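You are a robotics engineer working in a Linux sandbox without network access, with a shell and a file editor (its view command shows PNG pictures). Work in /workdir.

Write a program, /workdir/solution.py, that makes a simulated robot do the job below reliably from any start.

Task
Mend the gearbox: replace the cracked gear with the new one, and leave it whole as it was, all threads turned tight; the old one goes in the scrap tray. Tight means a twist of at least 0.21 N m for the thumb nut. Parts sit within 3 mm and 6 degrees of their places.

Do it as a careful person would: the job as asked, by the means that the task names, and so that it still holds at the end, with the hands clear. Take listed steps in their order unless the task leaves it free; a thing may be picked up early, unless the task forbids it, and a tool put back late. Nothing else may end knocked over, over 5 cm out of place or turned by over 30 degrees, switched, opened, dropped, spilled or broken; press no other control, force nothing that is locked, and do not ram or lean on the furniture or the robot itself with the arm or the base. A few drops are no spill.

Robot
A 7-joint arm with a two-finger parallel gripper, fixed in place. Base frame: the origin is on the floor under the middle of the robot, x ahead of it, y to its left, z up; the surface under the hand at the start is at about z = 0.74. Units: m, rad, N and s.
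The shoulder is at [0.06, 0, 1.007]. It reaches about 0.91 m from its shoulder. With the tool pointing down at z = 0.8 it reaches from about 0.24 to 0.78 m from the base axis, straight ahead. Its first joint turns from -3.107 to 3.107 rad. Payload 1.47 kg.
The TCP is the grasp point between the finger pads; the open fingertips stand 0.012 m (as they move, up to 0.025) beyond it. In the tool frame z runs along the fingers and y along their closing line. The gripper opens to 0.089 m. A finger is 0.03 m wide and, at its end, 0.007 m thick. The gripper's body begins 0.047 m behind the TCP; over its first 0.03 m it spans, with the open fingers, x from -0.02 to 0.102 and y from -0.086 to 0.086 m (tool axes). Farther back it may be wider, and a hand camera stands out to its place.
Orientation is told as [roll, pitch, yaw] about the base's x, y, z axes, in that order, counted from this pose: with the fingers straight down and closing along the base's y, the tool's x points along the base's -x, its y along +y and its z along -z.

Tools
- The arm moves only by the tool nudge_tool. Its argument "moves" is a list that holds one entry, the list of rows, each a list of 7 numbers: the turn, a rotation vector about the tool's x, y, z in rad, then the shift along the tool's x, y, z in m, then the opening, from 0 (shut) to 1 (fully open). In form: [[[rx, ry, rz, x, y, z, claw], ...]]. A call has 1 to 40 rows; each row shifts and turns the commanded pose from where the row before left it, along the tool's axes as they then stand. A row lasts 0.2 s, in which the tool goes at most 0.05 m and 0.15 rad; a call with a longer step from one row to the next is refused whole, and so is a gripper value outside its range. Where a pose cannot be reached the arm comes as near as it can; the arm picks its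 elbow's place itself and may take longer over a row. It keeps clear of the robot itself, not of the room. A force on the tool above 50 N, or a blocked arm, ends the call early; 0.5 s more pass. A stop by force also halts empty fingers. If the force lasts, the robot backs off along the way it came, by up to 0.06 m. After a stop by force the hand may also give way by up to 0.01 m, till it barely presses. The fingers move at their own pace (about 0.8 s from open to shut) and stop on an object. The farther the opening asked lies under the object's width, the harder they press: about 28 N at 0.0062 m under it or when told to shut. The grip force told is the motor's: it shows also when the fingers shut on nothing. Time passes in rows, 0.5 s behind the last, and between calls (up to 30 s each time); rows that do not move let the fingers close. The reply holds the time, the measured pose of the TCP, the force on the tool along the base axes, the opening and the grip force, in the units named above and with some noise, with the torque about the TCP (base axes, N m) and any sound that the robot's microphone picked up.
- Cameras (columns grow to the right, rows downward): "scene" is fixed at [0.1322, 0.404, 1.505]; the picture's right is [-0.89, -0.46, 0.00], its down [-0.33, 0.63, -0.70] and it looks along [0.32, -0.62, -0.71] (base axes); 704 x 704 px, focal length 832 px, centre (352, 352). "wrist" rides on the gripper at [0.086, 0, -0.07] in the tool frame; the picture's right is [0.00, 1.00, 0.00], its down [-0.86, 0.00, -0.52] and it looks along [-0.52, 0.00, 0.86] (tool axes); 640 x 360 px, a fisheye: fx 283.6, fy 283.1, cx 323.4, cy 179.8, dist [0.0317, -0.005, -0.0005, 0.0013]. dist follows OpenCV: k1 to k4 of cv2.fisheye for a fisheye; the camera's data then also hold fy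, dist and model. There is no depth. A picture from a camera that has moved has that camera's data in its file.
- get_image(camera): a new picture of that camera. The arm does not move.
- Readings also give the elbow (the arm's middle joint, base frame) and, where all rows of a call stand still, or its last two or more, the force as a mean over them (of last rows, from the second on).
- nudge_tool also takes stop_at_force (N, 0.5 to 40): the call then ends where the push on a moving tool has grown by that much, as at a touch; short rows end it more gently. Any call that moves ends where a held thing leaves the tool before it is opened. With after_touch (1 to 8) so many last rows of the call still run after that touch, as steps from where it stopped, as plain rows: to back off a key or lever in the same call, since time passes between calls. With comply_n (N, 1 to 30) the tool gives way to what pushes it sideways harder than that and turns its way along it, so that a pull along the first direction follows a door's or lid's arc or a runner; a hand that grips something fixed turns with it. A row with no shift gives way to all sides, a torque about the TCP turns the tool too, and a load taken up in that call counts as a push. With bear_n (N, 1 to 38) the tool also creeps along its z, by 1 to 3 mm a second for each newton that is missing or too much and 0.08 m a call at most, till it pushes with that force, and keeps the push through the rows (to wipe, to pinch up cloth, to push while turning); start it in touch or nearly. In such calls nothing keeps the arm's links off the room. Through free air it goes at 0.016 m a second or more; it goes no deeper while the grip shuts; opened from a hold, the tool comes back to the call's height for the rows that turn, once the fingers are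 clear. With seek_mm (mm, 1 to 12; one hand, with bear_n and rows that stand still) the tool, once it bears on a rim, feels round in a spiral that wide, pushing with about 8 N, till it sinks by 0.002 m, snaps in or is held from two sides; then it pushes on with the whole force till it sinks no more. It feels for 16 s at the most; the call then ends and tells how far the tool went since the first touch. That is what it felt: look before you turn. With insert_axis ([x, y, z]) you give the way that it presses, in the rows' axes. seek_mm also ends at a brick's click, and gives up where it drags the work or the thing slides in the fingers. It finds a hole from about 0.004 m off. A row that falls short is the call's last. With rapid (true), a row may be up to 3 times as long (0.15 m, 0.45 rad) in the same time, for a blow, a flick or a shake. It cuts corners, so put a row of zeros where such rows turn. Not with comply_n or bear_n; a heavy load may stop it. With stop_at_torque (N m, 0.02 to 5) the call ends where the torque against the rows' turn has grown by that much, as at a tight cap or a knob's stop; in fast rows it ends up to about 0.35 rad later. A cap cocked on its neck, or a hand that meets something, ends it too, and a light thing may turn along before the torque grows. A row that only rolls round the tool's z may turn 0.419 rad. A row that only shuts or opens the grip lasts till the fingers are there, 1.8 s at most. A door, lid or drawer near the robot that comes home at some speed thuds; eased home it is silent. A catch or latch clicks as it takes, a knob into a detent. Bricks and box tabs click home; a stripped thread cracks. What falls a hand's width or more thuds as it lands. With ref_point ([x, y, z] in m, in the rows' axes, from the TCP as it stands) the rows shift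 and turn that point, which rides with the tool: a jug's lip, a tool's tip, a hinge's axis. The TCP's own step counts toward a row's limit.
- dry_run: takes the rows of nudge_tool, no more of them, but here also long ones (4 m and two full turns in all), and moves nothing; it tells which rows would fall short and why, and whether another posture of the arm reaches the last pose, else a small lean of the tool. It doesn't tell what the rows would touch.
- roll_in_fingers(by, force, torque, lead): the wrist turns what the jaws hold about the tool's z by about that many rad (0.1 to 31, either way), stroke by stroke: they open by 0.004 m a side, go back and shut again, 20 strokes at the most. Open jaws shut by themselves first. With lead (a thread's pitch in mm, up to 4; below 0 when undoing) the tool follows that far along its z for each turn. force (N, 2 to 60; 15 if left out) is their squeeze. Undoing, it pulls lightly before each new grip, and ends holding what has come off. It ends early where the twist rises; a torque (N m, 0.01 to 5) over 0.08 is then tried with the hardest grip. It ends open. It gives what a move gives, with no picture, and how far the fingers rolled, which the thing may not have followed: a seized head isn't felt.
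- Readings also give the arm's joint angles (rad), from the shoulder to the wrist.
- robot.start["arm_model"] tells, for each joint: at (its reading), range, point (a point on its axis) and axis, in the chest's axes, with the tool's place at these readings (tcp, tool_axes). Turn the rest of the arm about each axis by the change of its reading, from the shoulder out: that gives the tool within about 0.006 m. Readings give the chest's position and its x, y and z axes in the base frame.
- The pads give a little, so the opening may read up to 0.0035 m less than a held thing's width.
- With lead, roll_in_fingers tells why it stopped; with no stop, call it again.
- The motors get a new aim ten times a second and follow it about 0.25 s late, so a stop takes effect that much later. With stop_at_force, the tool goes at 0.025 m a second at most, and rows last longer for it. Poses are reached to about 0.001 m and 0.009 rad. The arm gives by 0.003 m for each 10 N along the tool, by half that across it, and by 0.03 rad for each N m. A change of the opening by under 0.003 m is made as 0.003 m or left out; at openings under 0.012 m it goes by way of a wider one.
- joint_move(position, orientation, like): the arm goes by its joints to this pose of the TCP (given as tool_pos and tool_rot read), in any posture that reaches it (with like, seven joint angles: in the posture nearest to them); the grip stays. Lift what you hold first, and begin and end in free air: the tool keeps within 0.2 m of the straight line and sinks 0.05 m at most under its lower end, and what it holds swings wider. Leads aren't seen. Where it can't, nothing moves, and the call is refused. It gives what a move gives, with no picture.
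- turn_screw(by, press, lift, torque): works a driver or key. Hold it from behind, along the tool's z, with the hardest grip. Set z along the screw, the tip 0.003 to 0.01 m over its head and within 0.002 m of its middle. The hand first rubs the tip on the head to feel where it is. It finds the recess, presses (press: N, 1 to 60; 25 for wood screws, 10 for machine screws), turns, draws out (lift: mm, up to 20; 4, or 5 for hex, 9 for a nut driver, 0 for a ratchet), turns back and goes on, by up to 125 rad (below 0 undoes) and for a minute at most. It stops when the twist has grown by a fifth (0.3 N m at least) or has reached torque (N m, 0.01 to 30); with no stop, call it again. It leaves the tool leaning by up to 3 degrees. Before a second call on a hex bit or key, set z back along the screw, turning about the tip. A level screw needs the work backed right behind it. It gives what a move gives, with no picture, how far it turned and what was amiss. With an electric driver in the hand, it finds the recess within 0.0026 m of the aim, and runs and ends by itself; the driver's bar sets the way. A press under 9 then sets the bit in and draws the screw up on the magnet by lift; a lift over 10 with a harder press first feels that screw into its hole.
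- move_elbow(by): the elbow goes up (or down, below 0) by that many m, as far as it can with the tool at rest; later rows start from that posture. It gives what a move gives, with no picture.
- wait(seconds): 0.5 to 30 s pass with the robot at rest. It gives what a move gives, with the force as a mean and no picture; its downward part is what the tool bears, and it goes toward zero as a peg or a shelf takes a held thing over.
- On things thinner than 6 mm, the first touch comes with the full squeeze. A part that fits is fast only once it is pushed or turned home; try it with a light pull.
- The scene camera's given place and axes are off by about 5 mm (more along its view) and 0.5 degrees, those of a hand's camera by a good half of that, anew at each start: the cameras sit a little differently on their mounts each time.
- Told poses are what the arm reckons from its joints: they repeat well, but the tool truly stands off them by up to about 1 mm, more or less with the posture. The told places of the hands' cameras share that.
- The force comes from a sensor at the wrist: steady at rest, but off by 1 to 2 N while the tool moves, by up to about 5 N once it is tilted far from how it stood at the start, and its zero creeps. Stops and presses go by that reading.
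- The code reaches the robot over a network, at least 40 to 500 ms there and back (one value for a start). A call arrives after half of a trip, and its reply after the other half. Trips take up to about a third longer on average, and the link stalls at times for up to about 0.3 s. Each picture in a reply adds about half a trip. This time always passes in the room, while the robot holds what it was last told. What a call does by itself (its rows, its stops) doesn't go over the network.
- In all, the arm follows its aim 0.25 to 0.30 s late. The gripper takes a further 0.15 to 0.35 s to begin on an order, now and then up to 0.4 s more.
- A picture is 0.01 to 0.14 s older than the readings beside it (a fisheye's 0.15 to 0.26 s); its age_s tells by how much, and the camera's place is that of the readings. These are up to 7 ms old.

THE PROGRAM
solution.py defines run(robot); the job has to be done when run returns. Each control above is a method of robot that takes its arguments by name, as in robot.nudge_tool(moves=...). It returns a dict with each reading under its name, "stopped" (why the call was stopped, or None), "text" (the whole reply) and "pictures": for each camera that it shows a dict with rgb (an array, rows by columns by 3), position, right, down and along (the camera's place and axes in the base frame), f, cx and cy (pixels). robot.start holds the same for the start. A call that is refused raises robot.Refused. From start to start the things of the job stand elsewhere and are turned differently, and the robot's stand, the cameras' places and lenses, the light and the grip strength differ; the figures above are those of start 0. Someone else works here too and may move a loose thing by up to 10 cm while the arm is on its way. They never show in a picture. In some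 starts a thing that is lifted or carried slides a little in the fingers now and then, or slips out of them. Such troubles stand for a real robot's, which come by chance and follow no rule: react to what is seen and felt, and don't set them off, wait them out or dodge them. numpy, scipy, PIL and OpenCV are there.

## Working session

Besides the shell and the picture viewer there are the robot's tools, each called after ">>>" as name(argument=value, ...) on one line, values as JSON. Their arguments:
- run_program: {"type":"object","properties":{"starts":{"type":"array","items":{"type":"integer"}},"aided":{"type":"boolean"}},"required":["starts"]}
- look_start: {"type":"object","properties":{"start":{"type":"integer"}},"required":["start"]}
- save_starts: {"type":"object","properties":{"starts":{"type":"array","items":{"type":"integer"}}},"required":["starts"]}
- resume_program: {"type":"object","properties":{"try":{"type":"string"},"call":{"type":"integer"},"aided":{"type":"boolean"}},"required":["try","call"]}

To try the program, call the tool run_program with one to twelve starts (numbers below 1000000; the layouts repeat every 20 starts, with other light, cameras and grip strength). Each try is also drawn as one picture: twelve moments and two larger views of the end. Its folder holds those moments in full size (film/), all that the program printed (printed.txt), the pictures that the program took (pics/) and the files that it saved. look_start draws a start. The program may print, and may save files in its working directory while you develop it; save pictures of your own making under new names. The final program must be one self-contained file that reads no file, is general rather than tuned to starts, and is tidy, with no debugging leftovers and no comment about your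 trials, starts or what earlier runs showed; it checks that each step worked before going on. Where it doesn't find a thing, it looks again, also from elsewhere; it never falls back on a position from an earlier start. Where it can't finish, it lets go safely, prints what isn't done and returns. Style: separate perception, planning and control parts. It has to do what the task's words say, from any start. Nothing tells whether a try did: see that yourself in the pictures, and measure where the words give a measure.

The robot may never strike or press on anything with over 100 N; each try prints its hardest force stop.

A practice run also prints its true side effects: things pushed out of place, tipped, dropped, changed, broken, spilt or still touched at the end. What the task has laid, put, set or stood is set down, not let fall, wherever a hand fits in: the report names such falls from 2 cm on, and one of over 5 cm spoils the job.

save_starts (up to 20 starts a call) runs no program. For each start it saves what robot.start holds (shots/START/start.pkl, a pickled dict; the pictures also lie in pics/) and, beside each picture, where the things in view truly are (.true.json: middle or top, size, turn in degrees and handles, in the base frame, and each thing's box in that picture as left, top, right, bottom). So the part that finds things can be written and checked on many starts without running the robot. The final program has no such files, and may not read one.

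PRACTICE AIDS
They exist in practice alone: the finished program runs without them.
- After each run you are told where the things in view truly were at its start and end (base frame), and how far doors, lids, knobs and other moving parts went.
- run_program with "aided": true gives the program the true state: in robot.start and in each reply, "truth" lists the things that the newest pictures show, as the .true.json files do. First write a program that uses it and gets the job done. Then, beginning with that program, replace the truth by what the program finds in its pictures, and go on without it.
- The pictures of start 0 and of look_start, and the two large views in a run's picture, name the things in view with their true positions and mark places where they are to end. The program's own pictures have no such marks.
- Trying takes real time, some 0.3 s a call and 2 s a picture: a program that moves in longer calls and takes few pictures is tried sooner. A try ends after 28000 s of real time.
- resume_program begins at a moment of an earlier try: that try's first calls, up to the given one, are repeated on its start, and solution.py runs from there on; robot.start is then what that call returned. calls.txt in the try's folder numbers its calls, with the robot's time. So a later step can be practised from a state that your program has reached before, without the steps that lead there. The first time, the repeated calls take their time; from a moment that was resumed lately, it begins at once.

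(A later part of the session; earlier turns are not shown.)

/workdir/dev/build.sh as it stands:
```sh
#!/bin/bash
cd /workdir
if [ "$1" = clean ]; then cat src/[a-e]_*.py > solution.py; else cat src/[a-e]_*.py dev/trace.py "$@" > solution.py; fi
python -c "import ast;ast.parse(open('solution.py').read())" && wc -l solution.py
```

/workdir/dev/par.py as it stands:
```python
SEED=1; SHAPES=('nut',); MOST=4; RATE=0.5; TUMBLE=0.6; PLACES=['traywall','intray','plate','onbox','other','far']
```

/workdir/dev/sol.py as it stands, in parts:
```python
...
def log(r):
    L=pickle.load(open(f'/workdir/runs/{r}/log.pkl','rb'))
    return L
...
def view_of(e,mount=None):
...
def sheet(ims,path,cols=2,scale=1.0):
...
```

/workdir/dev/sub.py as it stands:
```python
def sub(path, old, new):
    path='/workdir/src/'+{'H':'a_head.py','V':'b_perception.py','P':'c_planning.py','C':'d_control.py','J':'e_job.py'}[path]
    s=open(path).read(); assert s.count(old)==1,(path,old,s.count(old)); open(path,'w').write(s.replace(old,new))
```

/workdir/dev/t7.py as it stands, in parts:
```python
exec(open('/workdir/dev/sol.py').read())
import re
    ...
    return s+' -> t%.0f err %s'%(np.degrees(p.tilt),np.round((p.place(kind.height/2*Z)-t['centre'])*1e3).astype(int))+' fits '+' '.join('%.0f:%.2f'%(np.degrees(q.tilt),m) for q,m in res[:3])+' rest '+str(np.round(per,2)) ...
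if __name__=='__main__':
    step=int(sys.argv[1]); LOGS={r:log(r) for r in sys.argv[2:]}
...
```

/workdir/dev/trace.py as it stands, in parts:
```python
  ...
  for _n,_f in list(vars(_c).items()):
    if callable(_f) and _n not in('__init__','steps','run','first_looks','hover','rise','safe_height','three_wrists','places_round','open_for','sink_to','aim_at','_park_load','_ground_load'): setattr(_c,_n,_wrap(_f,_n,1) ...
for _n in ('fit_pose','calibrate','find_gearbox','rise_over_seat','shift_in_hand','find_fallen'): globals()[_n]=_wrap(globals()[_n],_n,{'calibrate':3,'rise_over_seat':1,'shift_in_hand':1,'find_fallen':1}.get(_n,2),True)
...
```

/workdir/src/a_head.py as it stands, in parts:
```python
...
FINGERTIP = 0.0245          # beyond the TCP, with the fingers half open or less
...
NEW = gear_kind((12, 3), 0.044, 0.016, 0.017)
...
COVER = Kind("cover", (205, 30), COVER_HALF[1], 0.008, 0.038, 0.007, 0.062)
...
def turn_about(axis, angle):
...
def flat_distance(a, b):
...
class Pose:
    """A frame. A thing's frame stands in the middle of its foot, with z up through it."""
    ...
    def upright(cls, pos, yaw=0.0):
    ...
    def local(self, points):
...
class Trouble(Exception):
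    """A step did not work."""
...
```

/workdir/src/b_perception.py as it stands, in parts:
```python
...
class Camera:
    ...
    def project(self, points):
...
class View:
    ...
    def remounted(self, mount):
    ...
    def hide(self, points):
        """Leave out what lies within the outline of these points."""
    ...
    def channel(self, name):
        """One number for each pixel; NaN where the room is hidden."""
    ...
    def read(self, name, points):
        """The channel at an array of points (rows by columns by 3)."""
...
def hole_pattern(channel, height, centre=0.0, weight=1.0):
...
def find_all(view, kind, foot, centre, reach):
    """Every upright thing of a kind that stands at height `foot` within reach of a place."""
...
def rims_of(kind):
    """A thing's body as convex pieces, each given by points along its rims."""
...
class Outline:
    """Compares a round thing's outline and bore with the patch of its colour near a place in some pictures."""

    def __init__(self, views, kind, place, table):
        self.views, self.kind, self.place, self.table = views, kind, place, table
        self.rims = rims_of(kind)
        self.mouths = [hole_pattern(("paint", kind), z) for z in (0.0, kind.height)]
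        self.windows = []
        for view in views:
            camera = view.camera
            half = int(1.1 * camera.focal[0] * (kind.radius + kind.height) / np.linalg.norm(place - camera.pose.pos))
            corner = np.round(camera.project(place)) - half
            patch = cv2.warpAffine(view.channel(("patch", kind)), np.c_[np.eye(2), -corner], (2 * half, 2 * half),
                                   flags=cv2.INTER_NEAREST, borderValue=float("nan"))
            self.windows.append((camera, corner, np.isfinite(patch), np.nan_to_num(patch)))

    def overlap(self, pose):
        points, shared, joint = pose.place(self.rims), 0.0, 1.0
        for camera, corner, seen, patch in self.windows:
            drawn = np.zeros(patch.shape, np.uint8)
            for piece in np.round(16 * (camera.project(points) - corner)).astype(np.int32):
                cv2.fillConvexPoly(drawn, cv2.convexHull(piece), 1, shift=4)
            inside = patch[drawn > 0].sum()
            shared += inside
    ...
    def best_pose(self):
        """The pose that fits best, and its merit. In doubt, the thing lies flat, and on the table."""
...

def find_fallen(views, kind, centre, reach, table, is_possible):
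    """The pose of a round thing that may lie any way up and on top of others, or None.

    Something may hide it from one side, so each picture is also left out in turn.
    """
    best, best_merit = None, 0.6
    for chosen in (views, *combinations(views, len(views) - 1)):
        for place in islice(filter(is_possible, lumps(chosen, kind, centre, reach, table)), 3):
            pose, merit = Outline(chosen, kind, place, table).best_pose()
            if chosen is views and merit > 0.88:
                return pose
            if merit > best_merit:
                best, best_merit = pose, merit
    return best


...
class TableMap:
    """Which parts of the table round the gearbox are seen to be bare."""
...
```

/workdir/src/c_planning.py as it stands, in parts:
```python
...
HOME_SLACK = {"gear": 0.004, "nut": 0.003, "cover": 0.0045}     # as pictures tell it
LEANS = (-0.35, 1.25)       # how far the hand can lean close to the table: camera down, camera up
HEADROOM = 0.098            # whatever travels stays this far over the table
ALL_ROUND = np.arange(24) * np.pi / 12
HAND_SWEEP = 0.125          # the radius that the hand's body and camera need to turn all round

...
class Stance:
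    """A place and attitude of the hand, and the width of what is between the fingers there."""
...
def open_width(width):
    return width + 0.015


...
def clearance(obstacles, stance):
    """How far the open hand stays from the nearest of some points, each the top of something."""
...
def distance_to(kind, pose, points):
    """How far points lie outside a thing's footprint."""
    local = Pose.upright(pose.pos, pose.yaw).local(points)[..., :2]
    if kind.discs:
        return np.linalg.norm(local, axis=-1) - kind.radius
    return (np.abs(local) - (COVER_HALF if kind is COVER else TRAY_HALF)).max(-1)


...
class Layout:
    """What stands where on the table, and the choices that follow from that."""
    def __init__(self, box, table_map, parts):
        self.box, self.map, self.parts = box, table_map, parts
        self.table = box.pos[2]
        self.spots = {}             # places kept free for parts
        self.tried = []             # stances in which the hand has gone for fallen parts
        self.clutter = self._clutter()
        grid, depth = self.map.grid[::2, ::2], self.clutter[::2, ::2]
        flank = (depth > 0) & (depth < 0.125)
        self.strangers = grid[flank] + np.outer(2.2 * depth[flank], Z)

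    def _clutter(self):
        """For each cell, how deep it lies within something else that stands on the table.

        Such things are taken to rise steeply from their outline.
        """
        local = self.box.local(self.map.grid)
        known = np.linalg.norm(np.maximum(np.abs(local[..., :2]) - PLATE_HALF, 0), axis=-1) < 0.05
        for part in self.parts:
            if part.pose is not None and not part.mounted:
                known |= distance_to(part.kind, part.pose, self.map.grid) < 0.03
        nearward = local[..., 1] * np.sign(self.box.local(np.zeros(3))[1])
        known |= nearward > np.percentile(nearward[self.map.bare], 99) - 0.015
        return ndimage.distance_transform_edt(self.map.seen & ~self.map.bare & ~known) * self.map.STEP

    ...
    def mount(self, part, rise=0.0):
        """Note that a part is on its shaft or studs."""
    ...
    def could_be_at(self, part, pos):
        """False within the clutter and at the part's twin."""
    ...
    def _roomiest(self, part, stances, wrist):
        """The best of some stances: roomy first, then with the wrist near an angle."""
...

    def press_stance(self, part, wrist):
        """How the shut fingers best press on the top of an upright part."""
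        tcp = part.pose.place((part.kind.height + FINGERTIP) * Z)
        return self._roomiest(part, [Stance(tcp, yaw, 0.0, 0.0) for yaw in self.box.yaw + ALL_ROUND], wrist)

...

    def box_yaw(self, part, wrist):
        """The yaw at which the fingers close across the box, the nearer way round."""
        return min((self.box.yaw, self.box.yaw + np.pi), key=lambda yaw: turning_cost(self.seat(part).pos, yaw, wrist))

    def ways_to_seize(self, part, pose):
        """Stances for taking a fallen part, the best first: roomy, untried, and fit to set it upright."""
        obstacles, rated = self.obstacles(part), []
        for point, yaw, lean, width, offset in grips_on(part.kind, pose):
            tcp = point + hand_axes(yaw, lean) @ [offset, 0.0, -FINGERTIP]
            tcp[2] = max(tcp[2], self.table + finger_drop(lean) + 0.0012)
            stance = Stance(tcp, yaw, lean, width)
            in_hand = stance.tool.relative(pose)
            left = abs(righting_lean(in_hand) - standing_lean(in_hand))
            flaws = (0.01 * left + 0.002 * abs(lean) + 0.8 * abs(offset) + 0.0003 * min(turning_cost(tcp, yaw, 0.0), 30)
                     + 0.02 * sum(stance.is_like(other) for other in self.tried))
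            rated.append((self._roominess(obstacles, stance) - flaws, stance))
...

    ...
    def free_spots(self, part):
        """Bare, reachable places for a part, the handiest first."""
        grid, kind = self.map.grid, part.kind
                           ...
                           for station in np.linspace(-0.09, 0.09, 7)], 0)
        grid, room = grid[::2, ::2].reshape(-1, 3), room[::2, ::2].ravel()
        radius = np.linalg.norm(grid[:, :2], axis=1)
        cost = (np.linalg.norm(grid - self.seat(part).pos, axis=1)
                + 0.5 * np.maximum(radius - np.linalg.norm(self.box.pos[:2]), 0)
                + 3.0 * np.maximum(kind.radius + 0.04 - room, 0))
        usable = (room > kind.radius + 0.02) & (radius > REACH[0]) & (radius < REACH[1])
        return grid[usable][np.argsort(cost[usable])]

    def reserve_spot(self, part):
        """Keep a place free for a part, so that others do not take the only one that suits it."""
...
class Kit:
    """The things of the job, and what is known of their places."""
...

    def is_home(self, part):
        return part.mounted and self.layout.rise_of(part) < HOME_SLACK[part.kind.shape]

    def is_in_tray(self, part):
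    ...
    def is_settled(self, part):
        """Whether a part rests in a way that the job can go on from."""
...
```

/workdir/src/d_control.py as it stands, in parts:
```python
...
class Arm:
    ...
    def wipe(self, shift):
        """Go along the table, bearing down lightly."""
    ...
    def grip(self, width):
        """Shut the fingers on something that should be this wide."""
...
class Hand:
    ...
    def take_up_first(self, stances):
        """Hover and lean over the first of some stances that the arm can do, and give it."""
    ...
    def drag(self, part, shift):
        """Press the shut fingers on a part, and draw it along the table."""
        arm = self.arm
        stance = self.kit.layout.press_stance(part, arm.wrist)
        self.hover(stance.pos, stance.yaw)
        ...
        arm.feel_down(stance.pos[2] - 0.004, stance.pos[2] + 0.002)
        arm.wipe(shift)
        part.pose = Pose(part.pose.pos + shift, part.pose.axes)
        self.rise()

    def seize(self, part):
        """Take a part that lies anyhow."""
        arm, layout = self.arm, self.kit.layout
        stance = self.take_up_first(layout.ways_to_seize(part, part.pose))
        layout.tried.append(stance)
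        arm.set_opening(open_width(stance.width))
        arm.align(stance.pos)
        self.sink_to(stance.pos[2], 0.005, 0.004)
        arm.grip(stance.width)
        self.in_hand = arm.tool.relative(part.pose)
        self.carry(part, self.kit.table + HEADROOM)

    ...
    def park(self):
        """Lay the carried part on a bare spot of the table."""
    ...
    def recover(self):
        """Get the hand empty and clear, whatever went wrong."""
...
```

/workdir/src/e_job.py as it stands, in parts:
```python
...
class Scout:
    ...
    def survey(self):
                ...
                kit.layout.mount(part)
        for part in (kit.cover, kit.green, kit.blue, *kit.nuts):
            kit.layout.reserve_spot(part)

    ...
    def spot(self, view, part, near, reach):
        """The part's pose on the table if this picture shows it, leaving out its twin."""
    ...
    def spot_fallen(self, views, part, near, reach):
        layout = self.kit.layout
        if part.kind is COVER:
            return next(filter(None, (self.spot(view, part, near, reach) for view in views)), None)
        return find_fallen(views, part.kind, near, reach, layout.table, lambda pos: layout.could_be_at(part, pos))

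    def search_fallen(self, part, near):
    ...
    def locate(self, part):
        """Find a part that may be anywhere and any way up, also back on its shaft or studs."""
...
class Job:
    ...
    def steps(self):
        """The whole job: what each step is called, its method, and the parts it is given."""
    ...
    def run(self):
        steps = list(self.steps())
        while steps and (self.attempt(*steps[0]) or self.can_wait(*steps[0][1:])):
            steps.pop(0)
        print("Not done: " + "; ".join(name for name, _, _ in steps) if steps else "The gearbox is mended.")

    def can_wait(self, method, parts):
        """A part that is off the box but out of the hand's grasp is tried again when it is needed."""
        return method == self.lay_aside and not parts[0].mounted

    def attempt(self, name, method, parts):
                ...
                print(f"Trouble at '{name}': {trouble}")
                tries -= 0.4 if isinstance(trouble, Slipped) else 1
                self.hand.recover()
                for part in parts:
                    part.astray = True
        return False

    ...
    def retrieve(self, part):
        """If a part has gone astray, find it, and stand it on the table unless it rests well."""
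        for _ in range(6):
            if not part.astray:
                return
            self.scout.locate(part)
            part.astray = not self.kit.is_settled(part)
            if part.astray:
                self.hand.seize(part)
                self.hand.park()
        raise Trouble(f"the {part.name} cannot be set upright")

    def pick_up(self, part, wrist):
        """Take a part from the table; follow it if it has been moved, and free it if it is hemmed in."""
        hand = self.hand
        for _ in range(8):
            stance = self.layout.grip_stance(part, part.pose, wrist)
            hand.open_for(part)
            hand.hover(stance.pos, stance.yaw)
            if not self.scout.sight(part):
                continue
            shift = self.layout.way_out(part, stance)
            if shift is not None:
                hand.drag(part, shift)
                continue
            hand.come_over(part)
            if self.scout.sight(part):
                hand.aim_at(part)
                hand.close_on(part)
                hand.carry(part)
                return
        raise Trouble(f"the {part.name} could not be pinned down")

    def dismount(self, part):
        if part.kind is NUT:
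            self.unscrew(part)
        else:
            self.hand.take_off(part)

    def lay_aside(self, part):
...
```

View /tmp/p.png

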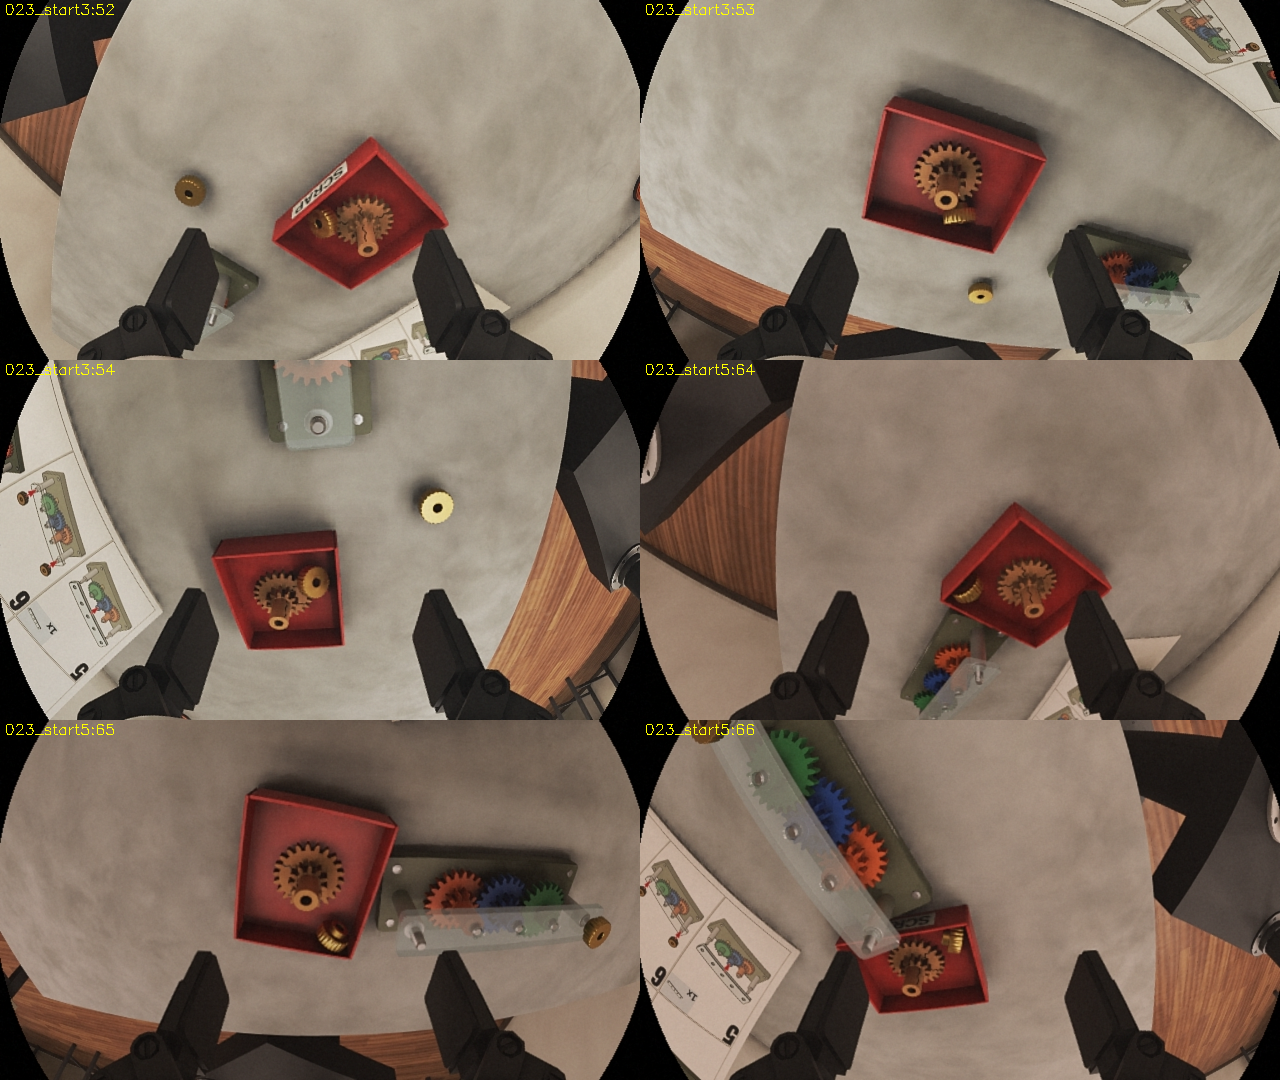

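```bash
cd /workdir && python - <<'EOF'
exec(open('/workdir/dev/sub.py').read())
sub('V','''    """Compares a round thing's outline and bore with the patch of its colour near a place in some pictures."""

    def __init__(self, views, kind, place, table):
        self.views, self.kind, self.place, self.table = views, kind, place, table
        self.rims = rims_of(kind)
        self.mouths = [hole_pattern(("paint", kind), z) for z in (0.0, kind.height)]
        self.windows = []
        for view in views:
            camera = view.camera
            half = int(1.1 * camera.focal[0] * (kind.radius + kind.height) / np.linalg.norm(place - camera.pose.pos))
            corner = np.round(camera.project(place)) - half
            patch = cv2.warpAffine(view.channel(("patch", kind)), np.c_[np.eye(2), -corner], (2 * half, 2 * half),
                                   flags=cv2.INTER_NEAREST, borderValue=float("nan"))
            self.windows.append((camera, corner, np.isfinite(patch), np.nan_to_num(patch)))
''','''    """Compares a round thing's outline and bore with the patch of its colour near a place.

    `tops` are points on the upper edges of the things that may hide some of it.
    """

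    def __init__(self, views, kind, place, table, tops):
        self.views, self.kind, self.place, self.table = views, kind, place, table
        self.rims = rims_of(kind)
        self.mouths = [hole_pattern(("paint", kind), z) for z in (0.0, kind.height)]
        self.windows = [self._window(view, tops) for view in views]

    def _window(self, view, tops):
        """A picture's camera, and a cut-out of it: its corner, where it tells, and where the colour is."""
        camera, eye = view.camera, view.camera.pose.pos
        scale = camera.focal[0] / np.linalg.norm(self.place - eye)
        half = int(1.1 * scale * (self.kind.radius + self.kind.height))
        corner = np.round(camera.project(self.place)) - half
        patch = cv2.warpAffine(view.channel(("patch", self.kind)), np.c_[np.eye(2), -corner], (2 * half, 2 * half),
                               flags=cv2.INTER_NEAREST, borderValue=float("nan"))
        in_front = tops[np.linalg.norm((tops - eye)[:, :2], axis=1) < flat_distance(self.place, eye)]
        columns = np.linspace(in_front, in_front * [1, 1, 0] + self.table * Z, 3, axis=1)
        screen = np.zeros(patch.shape, np.uint8)
        for column in np.round(camera.project(columns) - corner).astype(np.int32):
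            cv2.polylines(screen, [column], False, 1, int(0.006 * scale) + 1)
        return camera, corner, (patch > 0) | np.isfinite(patch) & (screen == 0), np.nan_to_num(patch)
''')
sub('V','''def find_fallen(views, kind, centre, reach, table, is_possible):''','''def find_fallen(views, kind, centre, reach, table, tops, is_possible):''')
sub('V','''            pose, merit = Outline(chosen, kind, place, table).best_pose()
            if chosen is views''','''            pose, merit = Outline(chosen, kind, place, table, tops).best_pose()
            if not is_possible(pose.place(kind.middle * Z)):
                continue
            if chosen is views''')
sub('J','''        layout = self.kit.layout
        if part.kind is COVER:
            return next(filter(None, (self.spot(view, part, near, reach) for view in views)), None)
        return find_fallen(views, part.kind, near, reach, layout.table, lambda pos: layout.could_be_at(part, pos))
''','''        """The pose of a part that may lie any way up if these pictures show it, leaving out its look-alikes."""
        layout = self.kit.layout
        if part.kind is COVER:
            return next(filter(None, (self.spot(view, part, near, reach) for view in views)), None)
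        views = [view.remounted(self.eyes.mount) for view in views]
        for other in self.kit.look_alikes(part):
            for view, piece in product(views, other.pose.place(rims_of(other.kind))):
                view.hide(piece)
        return find_fallen(views, part.kind, near, reach, layout.table, layout.obstacles(part),
                           lambda pos: layout.could_be_at(part, pos))
''')
sub('P','''    def is_home(self, part):''','''    def look_alikes(self, part):
        """The other loose parts, known to stand upright, whose colour may be taken for this one's."""
        return [other for other in self.parts
                if other is not part and other.kind.discs and not (other.mounted or other.astray)
                and abs(other.kind.hue[0] - part.kind.hue[0]) < 20]

    def is_home(self, part):''')
sub('P','''    local = Pose.upright(pose.pos, pose.yaw).local(points)[..., :2]
''','''    local = Pose.upright(pose.place(kind.middle * Z), pose.yaw).local(points)[..., :2]
''')
s=open('/workdir/src/c_planning.py').read()
a=s.index('    def press_stance('); b=s.index('    def box_yaw(')
s=s[:a]+'''    def press_stance(self, part, shift, wrist):
        """How the shut fingers best press on the top of a part that is to be shifted."""
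        points = part.pose.place(rims_of(part.kind)).reshape(-1, 3)
        tcp = points[points[:, 2] > points[:, 2].max() - 0.001].mean(0) + FINGERTIP * Z
        for ahead in (0.0, 0.003, 0.006):
            place = tcp + ahead * shift / np.linalg.norm(shift)
            stance = self._roomiest(part, [Stance(place, yaw, 0.0, SHUT) for yaw in self.box.yaw + ALL_ROUND], wrist)
            if clearance(self.obstacles(part), stance) > 0.002:
                break
        return stance

    def way_out(self, part, stance):
        """A shift along the table that frees a part which leaves the hand no room, or None."""
        obstacles = np.vstack([self.obstacles(part), self.strangers])
        missed = any(flat_distance(other.pos, stance.pos) < 0.015 for other in self.missed)
        is_tippy = part.kind.shape == "gear" and part.pose.tilt < 0.5
        if is_tippy or clearance(obstacles, stance) > 0.002 and not missed:
            return None
        obstacles = obstacles[obstacles[:, 2] > part.pose.place(rims_of(part.kind))[..., 2].min() + 0.004]

        def gap(shift):
            return np.mean([distance_to(part.kind, part.pose, obstacles - share * shift).min() for share in (0.3, 1.0)])
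        best = max(0.03 * turn_about(Z, ALL_ROUND)[:, :, 0], key=gap)
        return best if gap(0 * best) < min(gap(best) - 0.004, 0.03) else None

'''+s[b:]
open('/workdir/src/c_planning.py','w').write(s)
sub('P','''HAND_SWEEP = 0.125 ''','''SPARE = 0.015               # the fingers open this much wider than what they are to take
SHUT = -SPARE               # a stance's width when the fingers are to stay shut
HAND_SWEEP = 0.125 ''')
sub('P','''    return width + 0.015
''','''    return width + SPARE
''')
sub('P','''        self.tried = []             # stances in which the hand has gone for fallen parts
''','''        self.missed = []            # stances in which the hand did not get hold of a fallen part
''')
sub('P','for other in self.tried))','for other in self.missed))')
sub('C','''        stance = self.kit.layout.press_stance(part, arm.wrist)''','''        stance = self.kit.layout.press_stance(part, shift, arm.wrist)''')
sub('C','''    def seize(self, part):
        """Take a part that lies anyhow."""
        arm, layout = self.arm, self.kit.layout
        stance = self.take_up_first(layout.ways_to_seize(part, part.pose))
        layout.tried.append(stance)
''','''    def seize(self, part, stances):
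        """Take a part that lies anyhow."""
        arm, layout = self.arm, self.kit.layout
        stance = self.take_up_first(stances)
        layout.missed.append(stance)
''')
sub('C','''        arm.grip(stance.width)
        self.in_hand''','''        arm.grip(stance.width)
        layout.missed.clear()
        self.in_hand''')
sub('C','''        arm.wipe(shift)
''','''        arm.wipe(shift)
        self.kit.layout.missed.clear()
''')
sub('J','''        for _ in range(6):
            if not part.astray:
                return
            self.scout.locate(part)
            part.astray = not self.kit.is_settled(part)
            if part.astray:
                self.hand.seize(part)
                self.hand.park()
        raise Trouble(f"the {part.name} cannot be set upright")
''','''        for _ in range(8):
            if not part.astray:
                return
            self.scout.locate(part)
            part.astray = not self.kit.is_settled(part)
            if part.astray:
                self.work_free(part)
        raise Trouble(f"the {part.name} cannot be set upright")

    def work_free(self, part):
        """Make room round a fallen part if it needs that, or else move it to a bare spot."""
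        kit, hand = self.kit, self.hand
        stances = self.layout.ways_to_seize(part, part.pose)
        shift = self.layout.way_out(part, stances[0]) if stances else None
        if part is not kit.cracked and kit.is_in_tray(part) and kit.is_in_tray(kit.cracked):
            self.retrieve(kit.cracked)
            self.pick_up(kit.cracked, self.arm.wrist)
            hand.park()
        elif shift is not None:
            hand.drag(part, shift)
        else:
            hand.seize(part, stances)
            hand.park()
''')
sub('J','''                tries -= 0.4 if isinstance(trouble, Slipped) else 1
                self.hand.recover()
                for part in parts:
                    part.astray = True
''','''                tries -= 0.4 if isinstance(trouble, Slipped) else 1
                for part in filter(None, (*parts, self.hand.part)):
                    part.astray = True
                self.hand.recover()
''')
sub('J','''        while steps and (self.attempt(*steps[0]) or self.can_wait(*steps[0][1:])):
''','''        while steps and (self.attempt(*steps[0]) or self.can_wait(steps)):
''')
sub('J','''    def can_wait(self, method, parts):
        """A part that is off the box but out of the hand's grasp is tried again when it is needed."""
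        return method == self.lay_aside and not parts[0].mounted
''','''    @staticmethod
    def can_wait(steps):
        """Whether the first of some steps has got its part off the box, and a later one sees to it again."""
        first, *later = [parts for _, _, parts in steps]
        return first in later and not first[0].mounted
''')
EOF
sed -i 's/o=Outline(views,kind,np.array(t\[.centre.\]),L\[idx\[0\]\]\[.table.\])/o=Outline(views,kind,np.array(t["centre"]),L[idx[0]]["table"],np.zeros((0,3)))/; s/\[.table.\],lambda p:True)/["table"],np.zeros((0,3)),lambda p:True)/' dev/t7.py
dev/build.sh dev/par.py dev/inject2.py
```

```text
2079 solution.py
```

>>> run_program(starts=[3,4,5], aided=true)

```text
start 3: the program ran to its end; ended at 1000 s after 631 calls; force stops 0; side effects: none; picture: runs/024_start3/film.png
truly, at the start (base frame, m): new gear middle [0.621, 0.149, 0.762], turned -47.0 degrees; blue gear middle [0.451, 0.296, 0.784], turned -45.0 degrees; green gear middle [0.481, 0.266, 0.789], turned -45.0 degrees; acrylic cover middle [0.451, 0.296, 0.806], turned -45.0 degrees; thumb nut middle [0.386, 0.361, 0.818], turned -45.0 degrees; thumb nut middle [0.516, 0.231, 0.818], turned -45.0 degrees; cracked gear middle [0.422, 0.325, 0.779], turned -45.0 degrees; scrap tray top [0.303, 0.515, 0.744], turned -45.0 degrees
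truly, at the end (base frame, m): new gear middle [0.421, 0.325, 0.779], turned -33.0 degrees; blue gear middle [0.451, 0.296, 0.784], turned -49.0 degrees; green gear middle [0.481, 0.266, 0.789], turned -45.0 degrees; acrylic cover middle [0.452, 0.296, 0.806], turned -45.0 degrees; thumb nut middle [0.26, 0.355, 0.749], turned -8.0 degrees; thumb nut middle [0.151, 0.065, 0.054], turned -58.0 degrees; cracked gear middle [0.303, 0.513, 0.766], turned -15.0 degrees; scrap tray top [0.303, 0.515, 0.744], turned -45.0 degrees
inject nut at the green gear plate 
Trouble at 'screw on the nut at the green gear': it slipped out of the fingers
Trouble at 'screw on the nut at the green gear': the nut at the green gear is nowhere to be seen
Trouble at 'screw on the nut at the green gear': the nut at the green gear is nowhere to be seen
Trouble at 'screw on the nut at the green gear': the nut at the green gear is nowhere to be seen
Trouble at 'screw on the nut at the green gear': the nut at the green gear is nowhere to be seen
Trouble at 'screw on the nut at the green gear': the nut at the green gear is nowhere to be seen
Trouble at 'screw on the nut at the green gear': the nut at the green gear is nowhere to be seen
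Trouble at 'screw on the nut at the green gear': the nut at the green gear is nowhere to be seen
Trouble at 'screw on the nut at the green gear': the nut at the green gear is nowhere to be seen
Traceback (most recent call last):
  File "solution.py", line 2021, in run
    job=Job(_Spy(robot)); _T['job']=job; job.run()
                                         ~~~~~~~^^
  File "solution.py", line 1705, in run
    while steps and (self.attempt(*steps[0]) or self.can_wait(steps)):
                                                ~~~~~~~~~~~~~^^^^^^^
  File "solution.py", line 1982, in g
    try: r=fn(*a,**k)
           ~~^^^^^^^^
TypeError: Job.can_wait() takes 1 positional argument but 2 were given

clock 999.9 calls 631 pics 179

start 4: the program ran to its end; ended at 1473 s after 796 calls; force stops 0; side effects: none; picture: runs/024_start4/film.png
truly, at the start (base frame, m): new gear middle [0.314, 0.303, 0.762], turned -79.0 degrees; blue gear middle [0.451, 0.366, 0.784], turned -45.0 degrees; green gear middle [0.481, 0.337, 0.789], turned -45.0 degrees; acrylic cover middle [0.451, 0.366, 0.806], turned -45.0 degrees; thumb nut middle [0.386, 0.431, 0.818], turned -45.0 degrees; thumb nut middle [0.516, 0.301, 0.818], turned -45.0 degrees; cracked gear middle [0.422, 0.396, 0.779], turned -45.0 degrees; scrap tray top [0.303, 0.586, 0.744], turned -45.0 degrees
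truly, at the end (base frame, m): new gear middle [0.422, 0.396, 0.779], turned -78.0 degrees; blue gear middle [0.451, 0.366, 0.784], turned -31.0 degrees; green gear middle [0.481, 0.337, 0.789], turned -65.0 degrees; acrylic cover middle [0.452, 0.367, 0.806], turned -45.0 degrees; thumb nut middle [0.386, 0.431, 0.818], turned -113.0 degrees; thumb nut middle [0.516, 0.301, 0.818], turned 90.0 degrees; cracked gear middle [0.304, 0.594, 0.766], turned -48.0 degrees; scrap tray top [0.303, 0.593, 0.744], turned -45.0 degrees; scrap tray middle [0.303, 0.593, 0.755], turned -45.0 degrees; gearbox leaflet middle [0.719, 0.464, 0.873], turned -52.0 degrees
inject nut at the green gear plate 
Trouble at 'take off the nut at the green gear': it slipped out of the fingers
inject nut at the new gear traywall 
Trouble at 'take off the nut at the new gear': it slipped out of the fingers
inject nut at the green gear other 
Trouble at 'screw on the nut at the green gear': it slipped out of the fingers
inject nut at the green gear far 
Trouble at 'screw on the nut at the green gear': it slipped out of the fingers
The gearbox is mended.
clock 1472.4 calls 796 pics 105

start 5: the program ran to its end; ended at 1634 s after 872 calls; force stops 0; side effects: none; picture: runs/024_start5/film.png
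truly, at the start (base frame, m): new gear middle [0.517, 0.076, 0.762], turned -108.0 degrees; blue gear middle [0.522, 0.225, 0.784], turned -45.0 degrees; green gear middle [0.551, 0.195, 0.789], turned -45.0 degrees; acrylic cover middle [0.522, 0.225, 0.806], turned -45.0 degrees; thumb nut middle [0.457, 0.29, 0.818], turned -45.0 degrees; thumb nut middle [0.587, 0.16, 0.818], turned -45.0 degrees; cracked gear middle [0.492, 0.254, 0.779], turned -45.0 degrees; scrap tray top [0.412, 0.359, 0.744], turned 32.0 degrees; scrap tray middle [0.412, 0.359, 0.755], turned 32.0 degrees
truly, at the end (base frame, m): new gear middle [0.492, 0.254, 0.779], turned -95.0 degrees; blue gear middle [0.522, 0.225, 0.784], turned -152.0 degrees; green gear middle [0.552, 0.195, 0.789], turned 93.0 degrees; acrylic cover middle [0.522, 0.225, 0.806], turned -45.0 degrees; thumb nut middle [0.457, 0.29, 0.818], turned -17.0 degrees; thumb nut middle [0.587, 0.16, 0.818], turned -76.0 degrees; cracked gear middle [0.421, 0.367, 0.766], turned -16.0 degrees; scrap tray top [0.419, 0.368, 0.744], turned 32.0 degrees; scrap tray middle [0.419, 0.368, 0.755], turned 32.0 degrees; gearbox leaflet middle [0.769, 0.375, 0.873], turned -27.0 degrees
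inject nut at the green gear onbox tumble
Trouble at 'take off the nut at the green gear': it slipped out of the fingers
inject nut at the green gear intray tumble
Trouble at 'screw on the nut at the green gear': it slipped out of the fingers
inject nut at the green gear plate 
Trouble at 'screw on the nut at the green gear': it slipped out of the fingers
inject nut at the green gear onbox tumble
Trouble at 'screw on the nut at the green gear': it slipped out of the fingers
The gearbox is mended.
clock 1633.3 calls 872 pics 125
```

```bash
cd /workdir && sed -i "s/'_park_load','_ground_load')/'_park_load','_ground_load','can_wait')/" dev/trace.py && for r in 015_start10 020_start1 020_start6 020_start18 021_start18 022_start1 022_start26 022_start6; do echo == $r; grep "^ *#" runs/$r/trace.txt | grep -B2 "left the tool" | sed 's/^ *//; s/ r\[.*w0/ w0/; s/ q.* stopped/ stopped/; s/ q.*//; s/: the held.*//' ; done; python dev/rec.py 024_start4 | grep -v stop | tail -24
```

```text
== 015_start10
#344 1r  t669 p[357.2, -1.0, 764.2] w0.0524
#345 1r  t671 p[357.3, -1.1, 764.2] w0.0381
#346 5r  t672 p[357.6, -0.9, 862.4] w0.0000 stopped in row 5
== 020_start1
#274 1r  t497 p[361.1, 204.9, 765.9] w0.0380
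#275 5r  t499 p[361.0, 205.0, 864.3] w0.0380
#276 7r  t500 p[423.0, 267.0, 863.3] w0.0000 stopped in row 4
== 020_start6
#77 5r {'stop_at_force': 8} t162 p[477.4, -251.9, 857.3] w0.0296
#78 2r  t163 p[477.1, -251.9, 866.6] w0.0296
#79 8r  t166 p[308.0, -320.2, 866.5] w0.0000 stopped in row 8
--
#146 5r {'stop_at_force': 8} t314 p[477.3, -68.2, 857.2] w0.0300
#147 2r  t316 p[477.4, -68.1, 866.7] w0.0300
#148 7r  t318 p[400.8, 35.3, 866.1] w0.0000 stopped in row 6
--
#270 6r {'stop_at_force': 6.0} t557 p[589.4, -160.5, 787.0] w0.0328
#271 1r  t559 p[589.7, -160.5, 787.4] w0.0175
#272 5r  t561 p[589.9, -160.5, 885.6] w0.0000 stopped in row 5
== 020_start18
#188 7r {'stop_at_force': 6.0} t344 p[527.6, 360.7, 809.5] w0.0324
#189 1r  t346 p[527.5, 360.6, 809.6] w0.0172
#190 12r {'stop_at_force': 10} t348 p[527.0, 360.4, 865.3] w0.0000 stopped in row 12
--
#208 2r  t376 p[527.8, 360.3, 890.4] w0.0172
#209 2r  t377 p[527.0, 360.5, 920.5] w0.0172
#210 9r  t379 p[469.5, 481.1, 920.5] w0.0000 stopped in row 6
== 021_start18
#133 5r {'stop_at_force': 8} t248 p[492.2, 395.8, 857.0] w0.0300
#134 2r  t249 p[492.2, 396.0, 866.5] w0.0300
#135 6r  t250 p[396.8, 420.6, 866.1] w0.0000 stopped in row 6
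== 022_start1
#79 2r  t153 p[516.0, 230.2, 868.2] w0.0293
#80 2r  t154 p[515.7, 230.0, 868.0] w0.0293
#81 8r  t156 p[547.1, 159.0, 868.3] w0.0000 stopped in row 4
--
#140 4r  t268 p[556.1, 100.8, 874.9] w0.0296
#141 9r  t271 p[555.7, 100.0, 875.0] w0.0296
#142 19r {'stop_at_force': 5.0} t274 p[554.8, 99.4, 794.8] w0.0000 stopped in row 17
== 022_start26
#215 7r {'stop_at_force': 6.0} t458 p[533.1, -319.0, 792.2] w0.0323
#216 1r  t460 p[533.2, -318.9, 792.3] w0.0180
#217 5r  t462 p[533.2, -318.8, 890.5] w0.0000 stopped in row 5
--
#318 6r {'stop_at_force': 6.0} t646 p[297.9, -319.9, 768.1] w0.0435
#319 1r  t648 p[297.8, -319.8, 768.2] w0.0296
#320 5r  t650 p[297.9, -320.0, 866.5] w0.0000 stopped in row 5
--
#409 1r  t834 p[377.8, -220.1, 769.2] w0.0296
#410 5r  t836 p[377.6, -219.6, 867.2] w0.0296
#411 11r  t838 p[378.0, -219.3, 866.9] w0.0000 stopped in row 4
== 022_start6
#76 5r {'stop_at_force': 8} t165 p[476.9, -251.8, 857.0] w0.0296
#77 2r  t166 p[476.9, -251.7, 866.1] w0.0296
#78 8r  t168 p[313.9, -316.8, 865.5] w0.0000 stopped in row 7
1184     found P([543.7, 182.9, 746.1] 2.338 t44.5)
1188     > seize(nut at the green gear, list23)
1192       S([538.1, 188.7, 773.9] y2.34 l0.00 w0.029)
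1198     > park()
1203       S([546.1, 181.2, 771.2] y2.35 l-0.35 w0.030)
1226   pics 75 true ([0.546, 0.181, 0.749], 0)
1229     found P([546.2, 181.0, 740.1] -0.003 t0.0)
1235     > pick_up(nut at the green gear, -2.7500)
1255 INJECT nut at the green gear far lean 0.55
1268     !! Slipped('it slipped out of the fingers')
1288   pics 80 true ([0.749, 0.191, 0.749], 0)
1290     found None
1291     > search_fallen(nut at the green gear, [0.5446, 0.1797, 0.8481])
1311     found P([747.4, 189.8, 740.1] -0.059 t0.0)
1324   pics 86 true ([0.749, 0.191, 0.749], 0)
1327     found P([748.9, 190.5, 740.1] 0.008 t0.0)
1331     > seize(nut at the green gear, list28)
1338       S([750.3, 193.0, 772.7] y4.19 l0.45 w0.029)
1346     > park()
1351       S([541.8, 188.5, 773.1] y4.45 l0.45 w0.030)
1374   pics 89 true ([0.542, 0.187, 0.749], 0)
1377     found P([542.1, 186.2, 740.1] 0.038 t0.0)
1383     > pick_up(nut at the green gear, -2.7500)
1472     rise 0.0004
```

```bash
cd /workdir && cat dev/sol.py | head -40; cat > dev/spots.py <<'EOF'
exec(open('/workdir/dev/sol.py').read())
import types
def build(r):
    L=log(r); e=next(e for e in L if e['box']); box=Pose.upright(e['box'][0],e['box'][1])
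    views=[view_of({**x,'mount':e['mount']}) for x in L[1:4]]
    kit=Kit(); kit.table=box.pos[2]
    for part in (kit.new,kit.tray):
        part.pose=[p for v in views for p in find_all(v,part.kind,kit.table,box.pos,0.42)][0]
    kit.layout=Layout(box,TableMap(views,box),kit.parts)
    for p in kit.parts:
        if p.mounted: kit.layout.mount(p)
    return kit,views
def draw(r):
    kit,views=build(r); lay=kit.layout
    for part in eval(os.environ.get('ORDER','(kit.cover,kit.green,kit.blue,*kit.nuts)')): lay.reserve_spot(part)
    g=lay.map.grid; im=np.zeros(g.shape[:2]+(3,),np.uint8); im[lay.map.seen]=70; im[lay.map.bare]=170; im[lay.clutter>0]=(120,70,70)
    cols={'nut':(255,200,0),'gear':(0,160,0),'cover':(120,220,255),'tray':(200,0,0)}
    for p in kit.parts:
        if p.mounted: im[distance_to(p.kind,p.pose,g)<0]=30
        else: im[distance_to(p.kind,p.pose,g)<0]=(255,90,0) if p.kind is NEW else cols['tray']
    for p,pose in lay.spots.items(): im[distance_to(p.kind,pose,g)<0]=cols[p.kind.shape]
    im=cv2.resize(np.ascontiguousarray(im[::-1,::-1]),None,fx=1.5,fy=1.5,interpolation=cv2.INTER_NEAREST); cv2.putText(im,r[4:],(4,14),0,0.5,(255,255,0),1); return im
if __name__=='__main__':
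    import os
    last={}
    for d in sorted(glob.glob('/workdir/runs/0[12]*_start*')):
        r=d.split('/')[-1]
        if int(r[:3])>=15 and os.path.exists(d+'/log.pkl'): last[int(r.split('start')[1])%20]=r
    from multiprocessing import Pool
    with Pool(2) as P: ims=P.map(draw,[last[k] for k in sorted(last)])
    sheet(ims,'/tmp/p.png',5)
EOF
python dev/spots.py
```

```text
import sys,glob,pickle,json,time
exec(''.join(open(f).read() for f in sorted(glob.glob('/workdir/src/[a-e]_*.py'))))
np.set_printoptions(precision=2,suppress=True,linewidth=200)
def things(tr,name):
    T=tr['things'] if isinstance(tr,dict) else tr
    return [t for t in T if t['name']==name and 'centre' in t]
def log(r):
    L=pickle.load(open(f'/workdir/runs/{r}/log.pkl','rb'))
    return L
def rgb_of(e):
    a=e['pic']['rgb']
    return cv2.imdecode(a,1) if a.ndim<3 else a
def tool_of(pos,rot): return Pose(np.array(pos,float),Rotation.from_euler('xyz',rot).as_matrix()@np.diag([-1.,1,-1]))
def view_of(e,mount=None):
    p={**e['pic'],'rgb':rgb_of(e)}
    if e['cam']!='wrist': return View(p)
    tool=tool_of(e['pos'],e['rot'])
    if e.get('tic') is not None: p['position']=tool.pos-Camera(p).pose.axes@e['tic']
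    if mount is None: mount=e['mount'] if e.get('mount') is not None else np.zeros(6)
    return View(p,mount,tool,e['w'])
def foot(t): return np.array([*t['centre'][:2],t['foot_top_z'][0]])
def sheet(ims,path,cols=2,scale=1.0):
    ims=[cv2.resize(i,None,fx=scale,fy=scale,interpolation=cv2.INTER_CUBIC) for i in ims]
    h=max(i.shape[0] for i in ims); w=max(i.shape[1] for i in ims)
    rows=(len(ims)+cols-1)//cols; out=np.zeros((rows*h,cols*w,3),np.uint8)
    for k,i in enumerate(ims): out[k//cols*h:k//cols*h+i.shape[0],k%cols*w:k%cols*w+i.shape[1]]=i
    cv2.imwrite(path,out[...,::-1])
```

View /tmp/p.png

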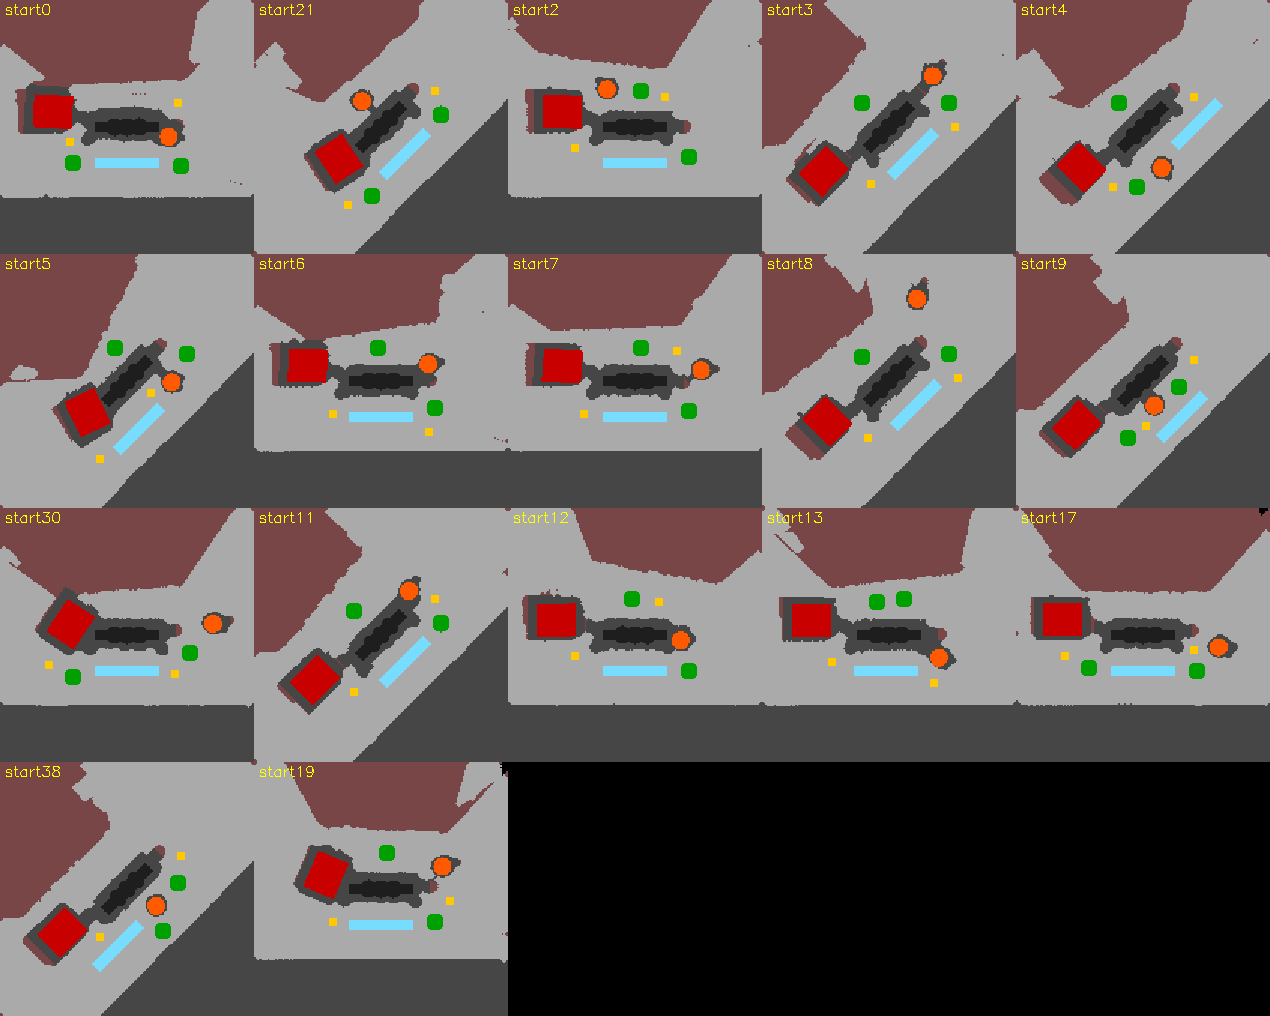

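```bash
cd /workdir && python - <<'EOF'
exec(open('/workdir/dev/sub.py').read())
sub('P','''        self.clutter = self._clutter()
''','''        self.inland = self._inland()
        self.clutter = self._clutter()
''')
sub('P','''    def _clutter(self):''','''    def _inland(self):
        """For each cell, how far it lies behind the table's front edge, which runs along the box."""
        nearward = self.box.local(self.map.grid)[..., 1] * np.sign(self.box.local(np.zeros(3))[1])
        return np.percentile(nearward[self.map.bare], 99) - nearward

    def _clutter(self):''')
sub('P','''        nearward = local[..., 1] * np.sign(self.box.local(np.zeros(3))[1])
        known |= nearward > np.percentile(nearward[self.map.bare], 99) - 0.015
''','''        known |= self.inland < 0.015
''')
sub('P','''        grid, room = grid[::2, ::2].reshape(-1, 3), room[::2, ::2].ravel()
''','''        grid, room, inland = grid[::2, ::2].reshape(-1, 3), room[::2, ::2].ravel(), self.inland[::2, ::2].ravel()
''')
sub('P','''                + 3.0 * np.maximum(kind.radius + 0.04 - room, 0))''','''                + 3.0 * np.maximum(kind.radius + 0.04 - room, 0)
                + 1.0 * np.maximum(ROLL_OUT[kind.shape] - inland, 0))''')
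sub('P','''"""Bare, reachable places for a part, the handiest first."""''','''"""Bare, reachable places for a part, the handiest and safest first."""''')
sub('P','''LEANS = (''','''ROLL_OUT = {"gear": 0.13, "nut": 0.22, "cover": 0.0}            # how far a part may get if it falls
LEANS = (''')
sub('J','(kit.cover, kit.green, kit.blue, *kit.nuts)','(kit.cover, *kit.nuts, kit.green, kit.blue)')
EOF
ORDER='(kit.cover,*kit.nuts,kit.green,kit.blue)' python dev/spots.py
```

```text
(no output)
```

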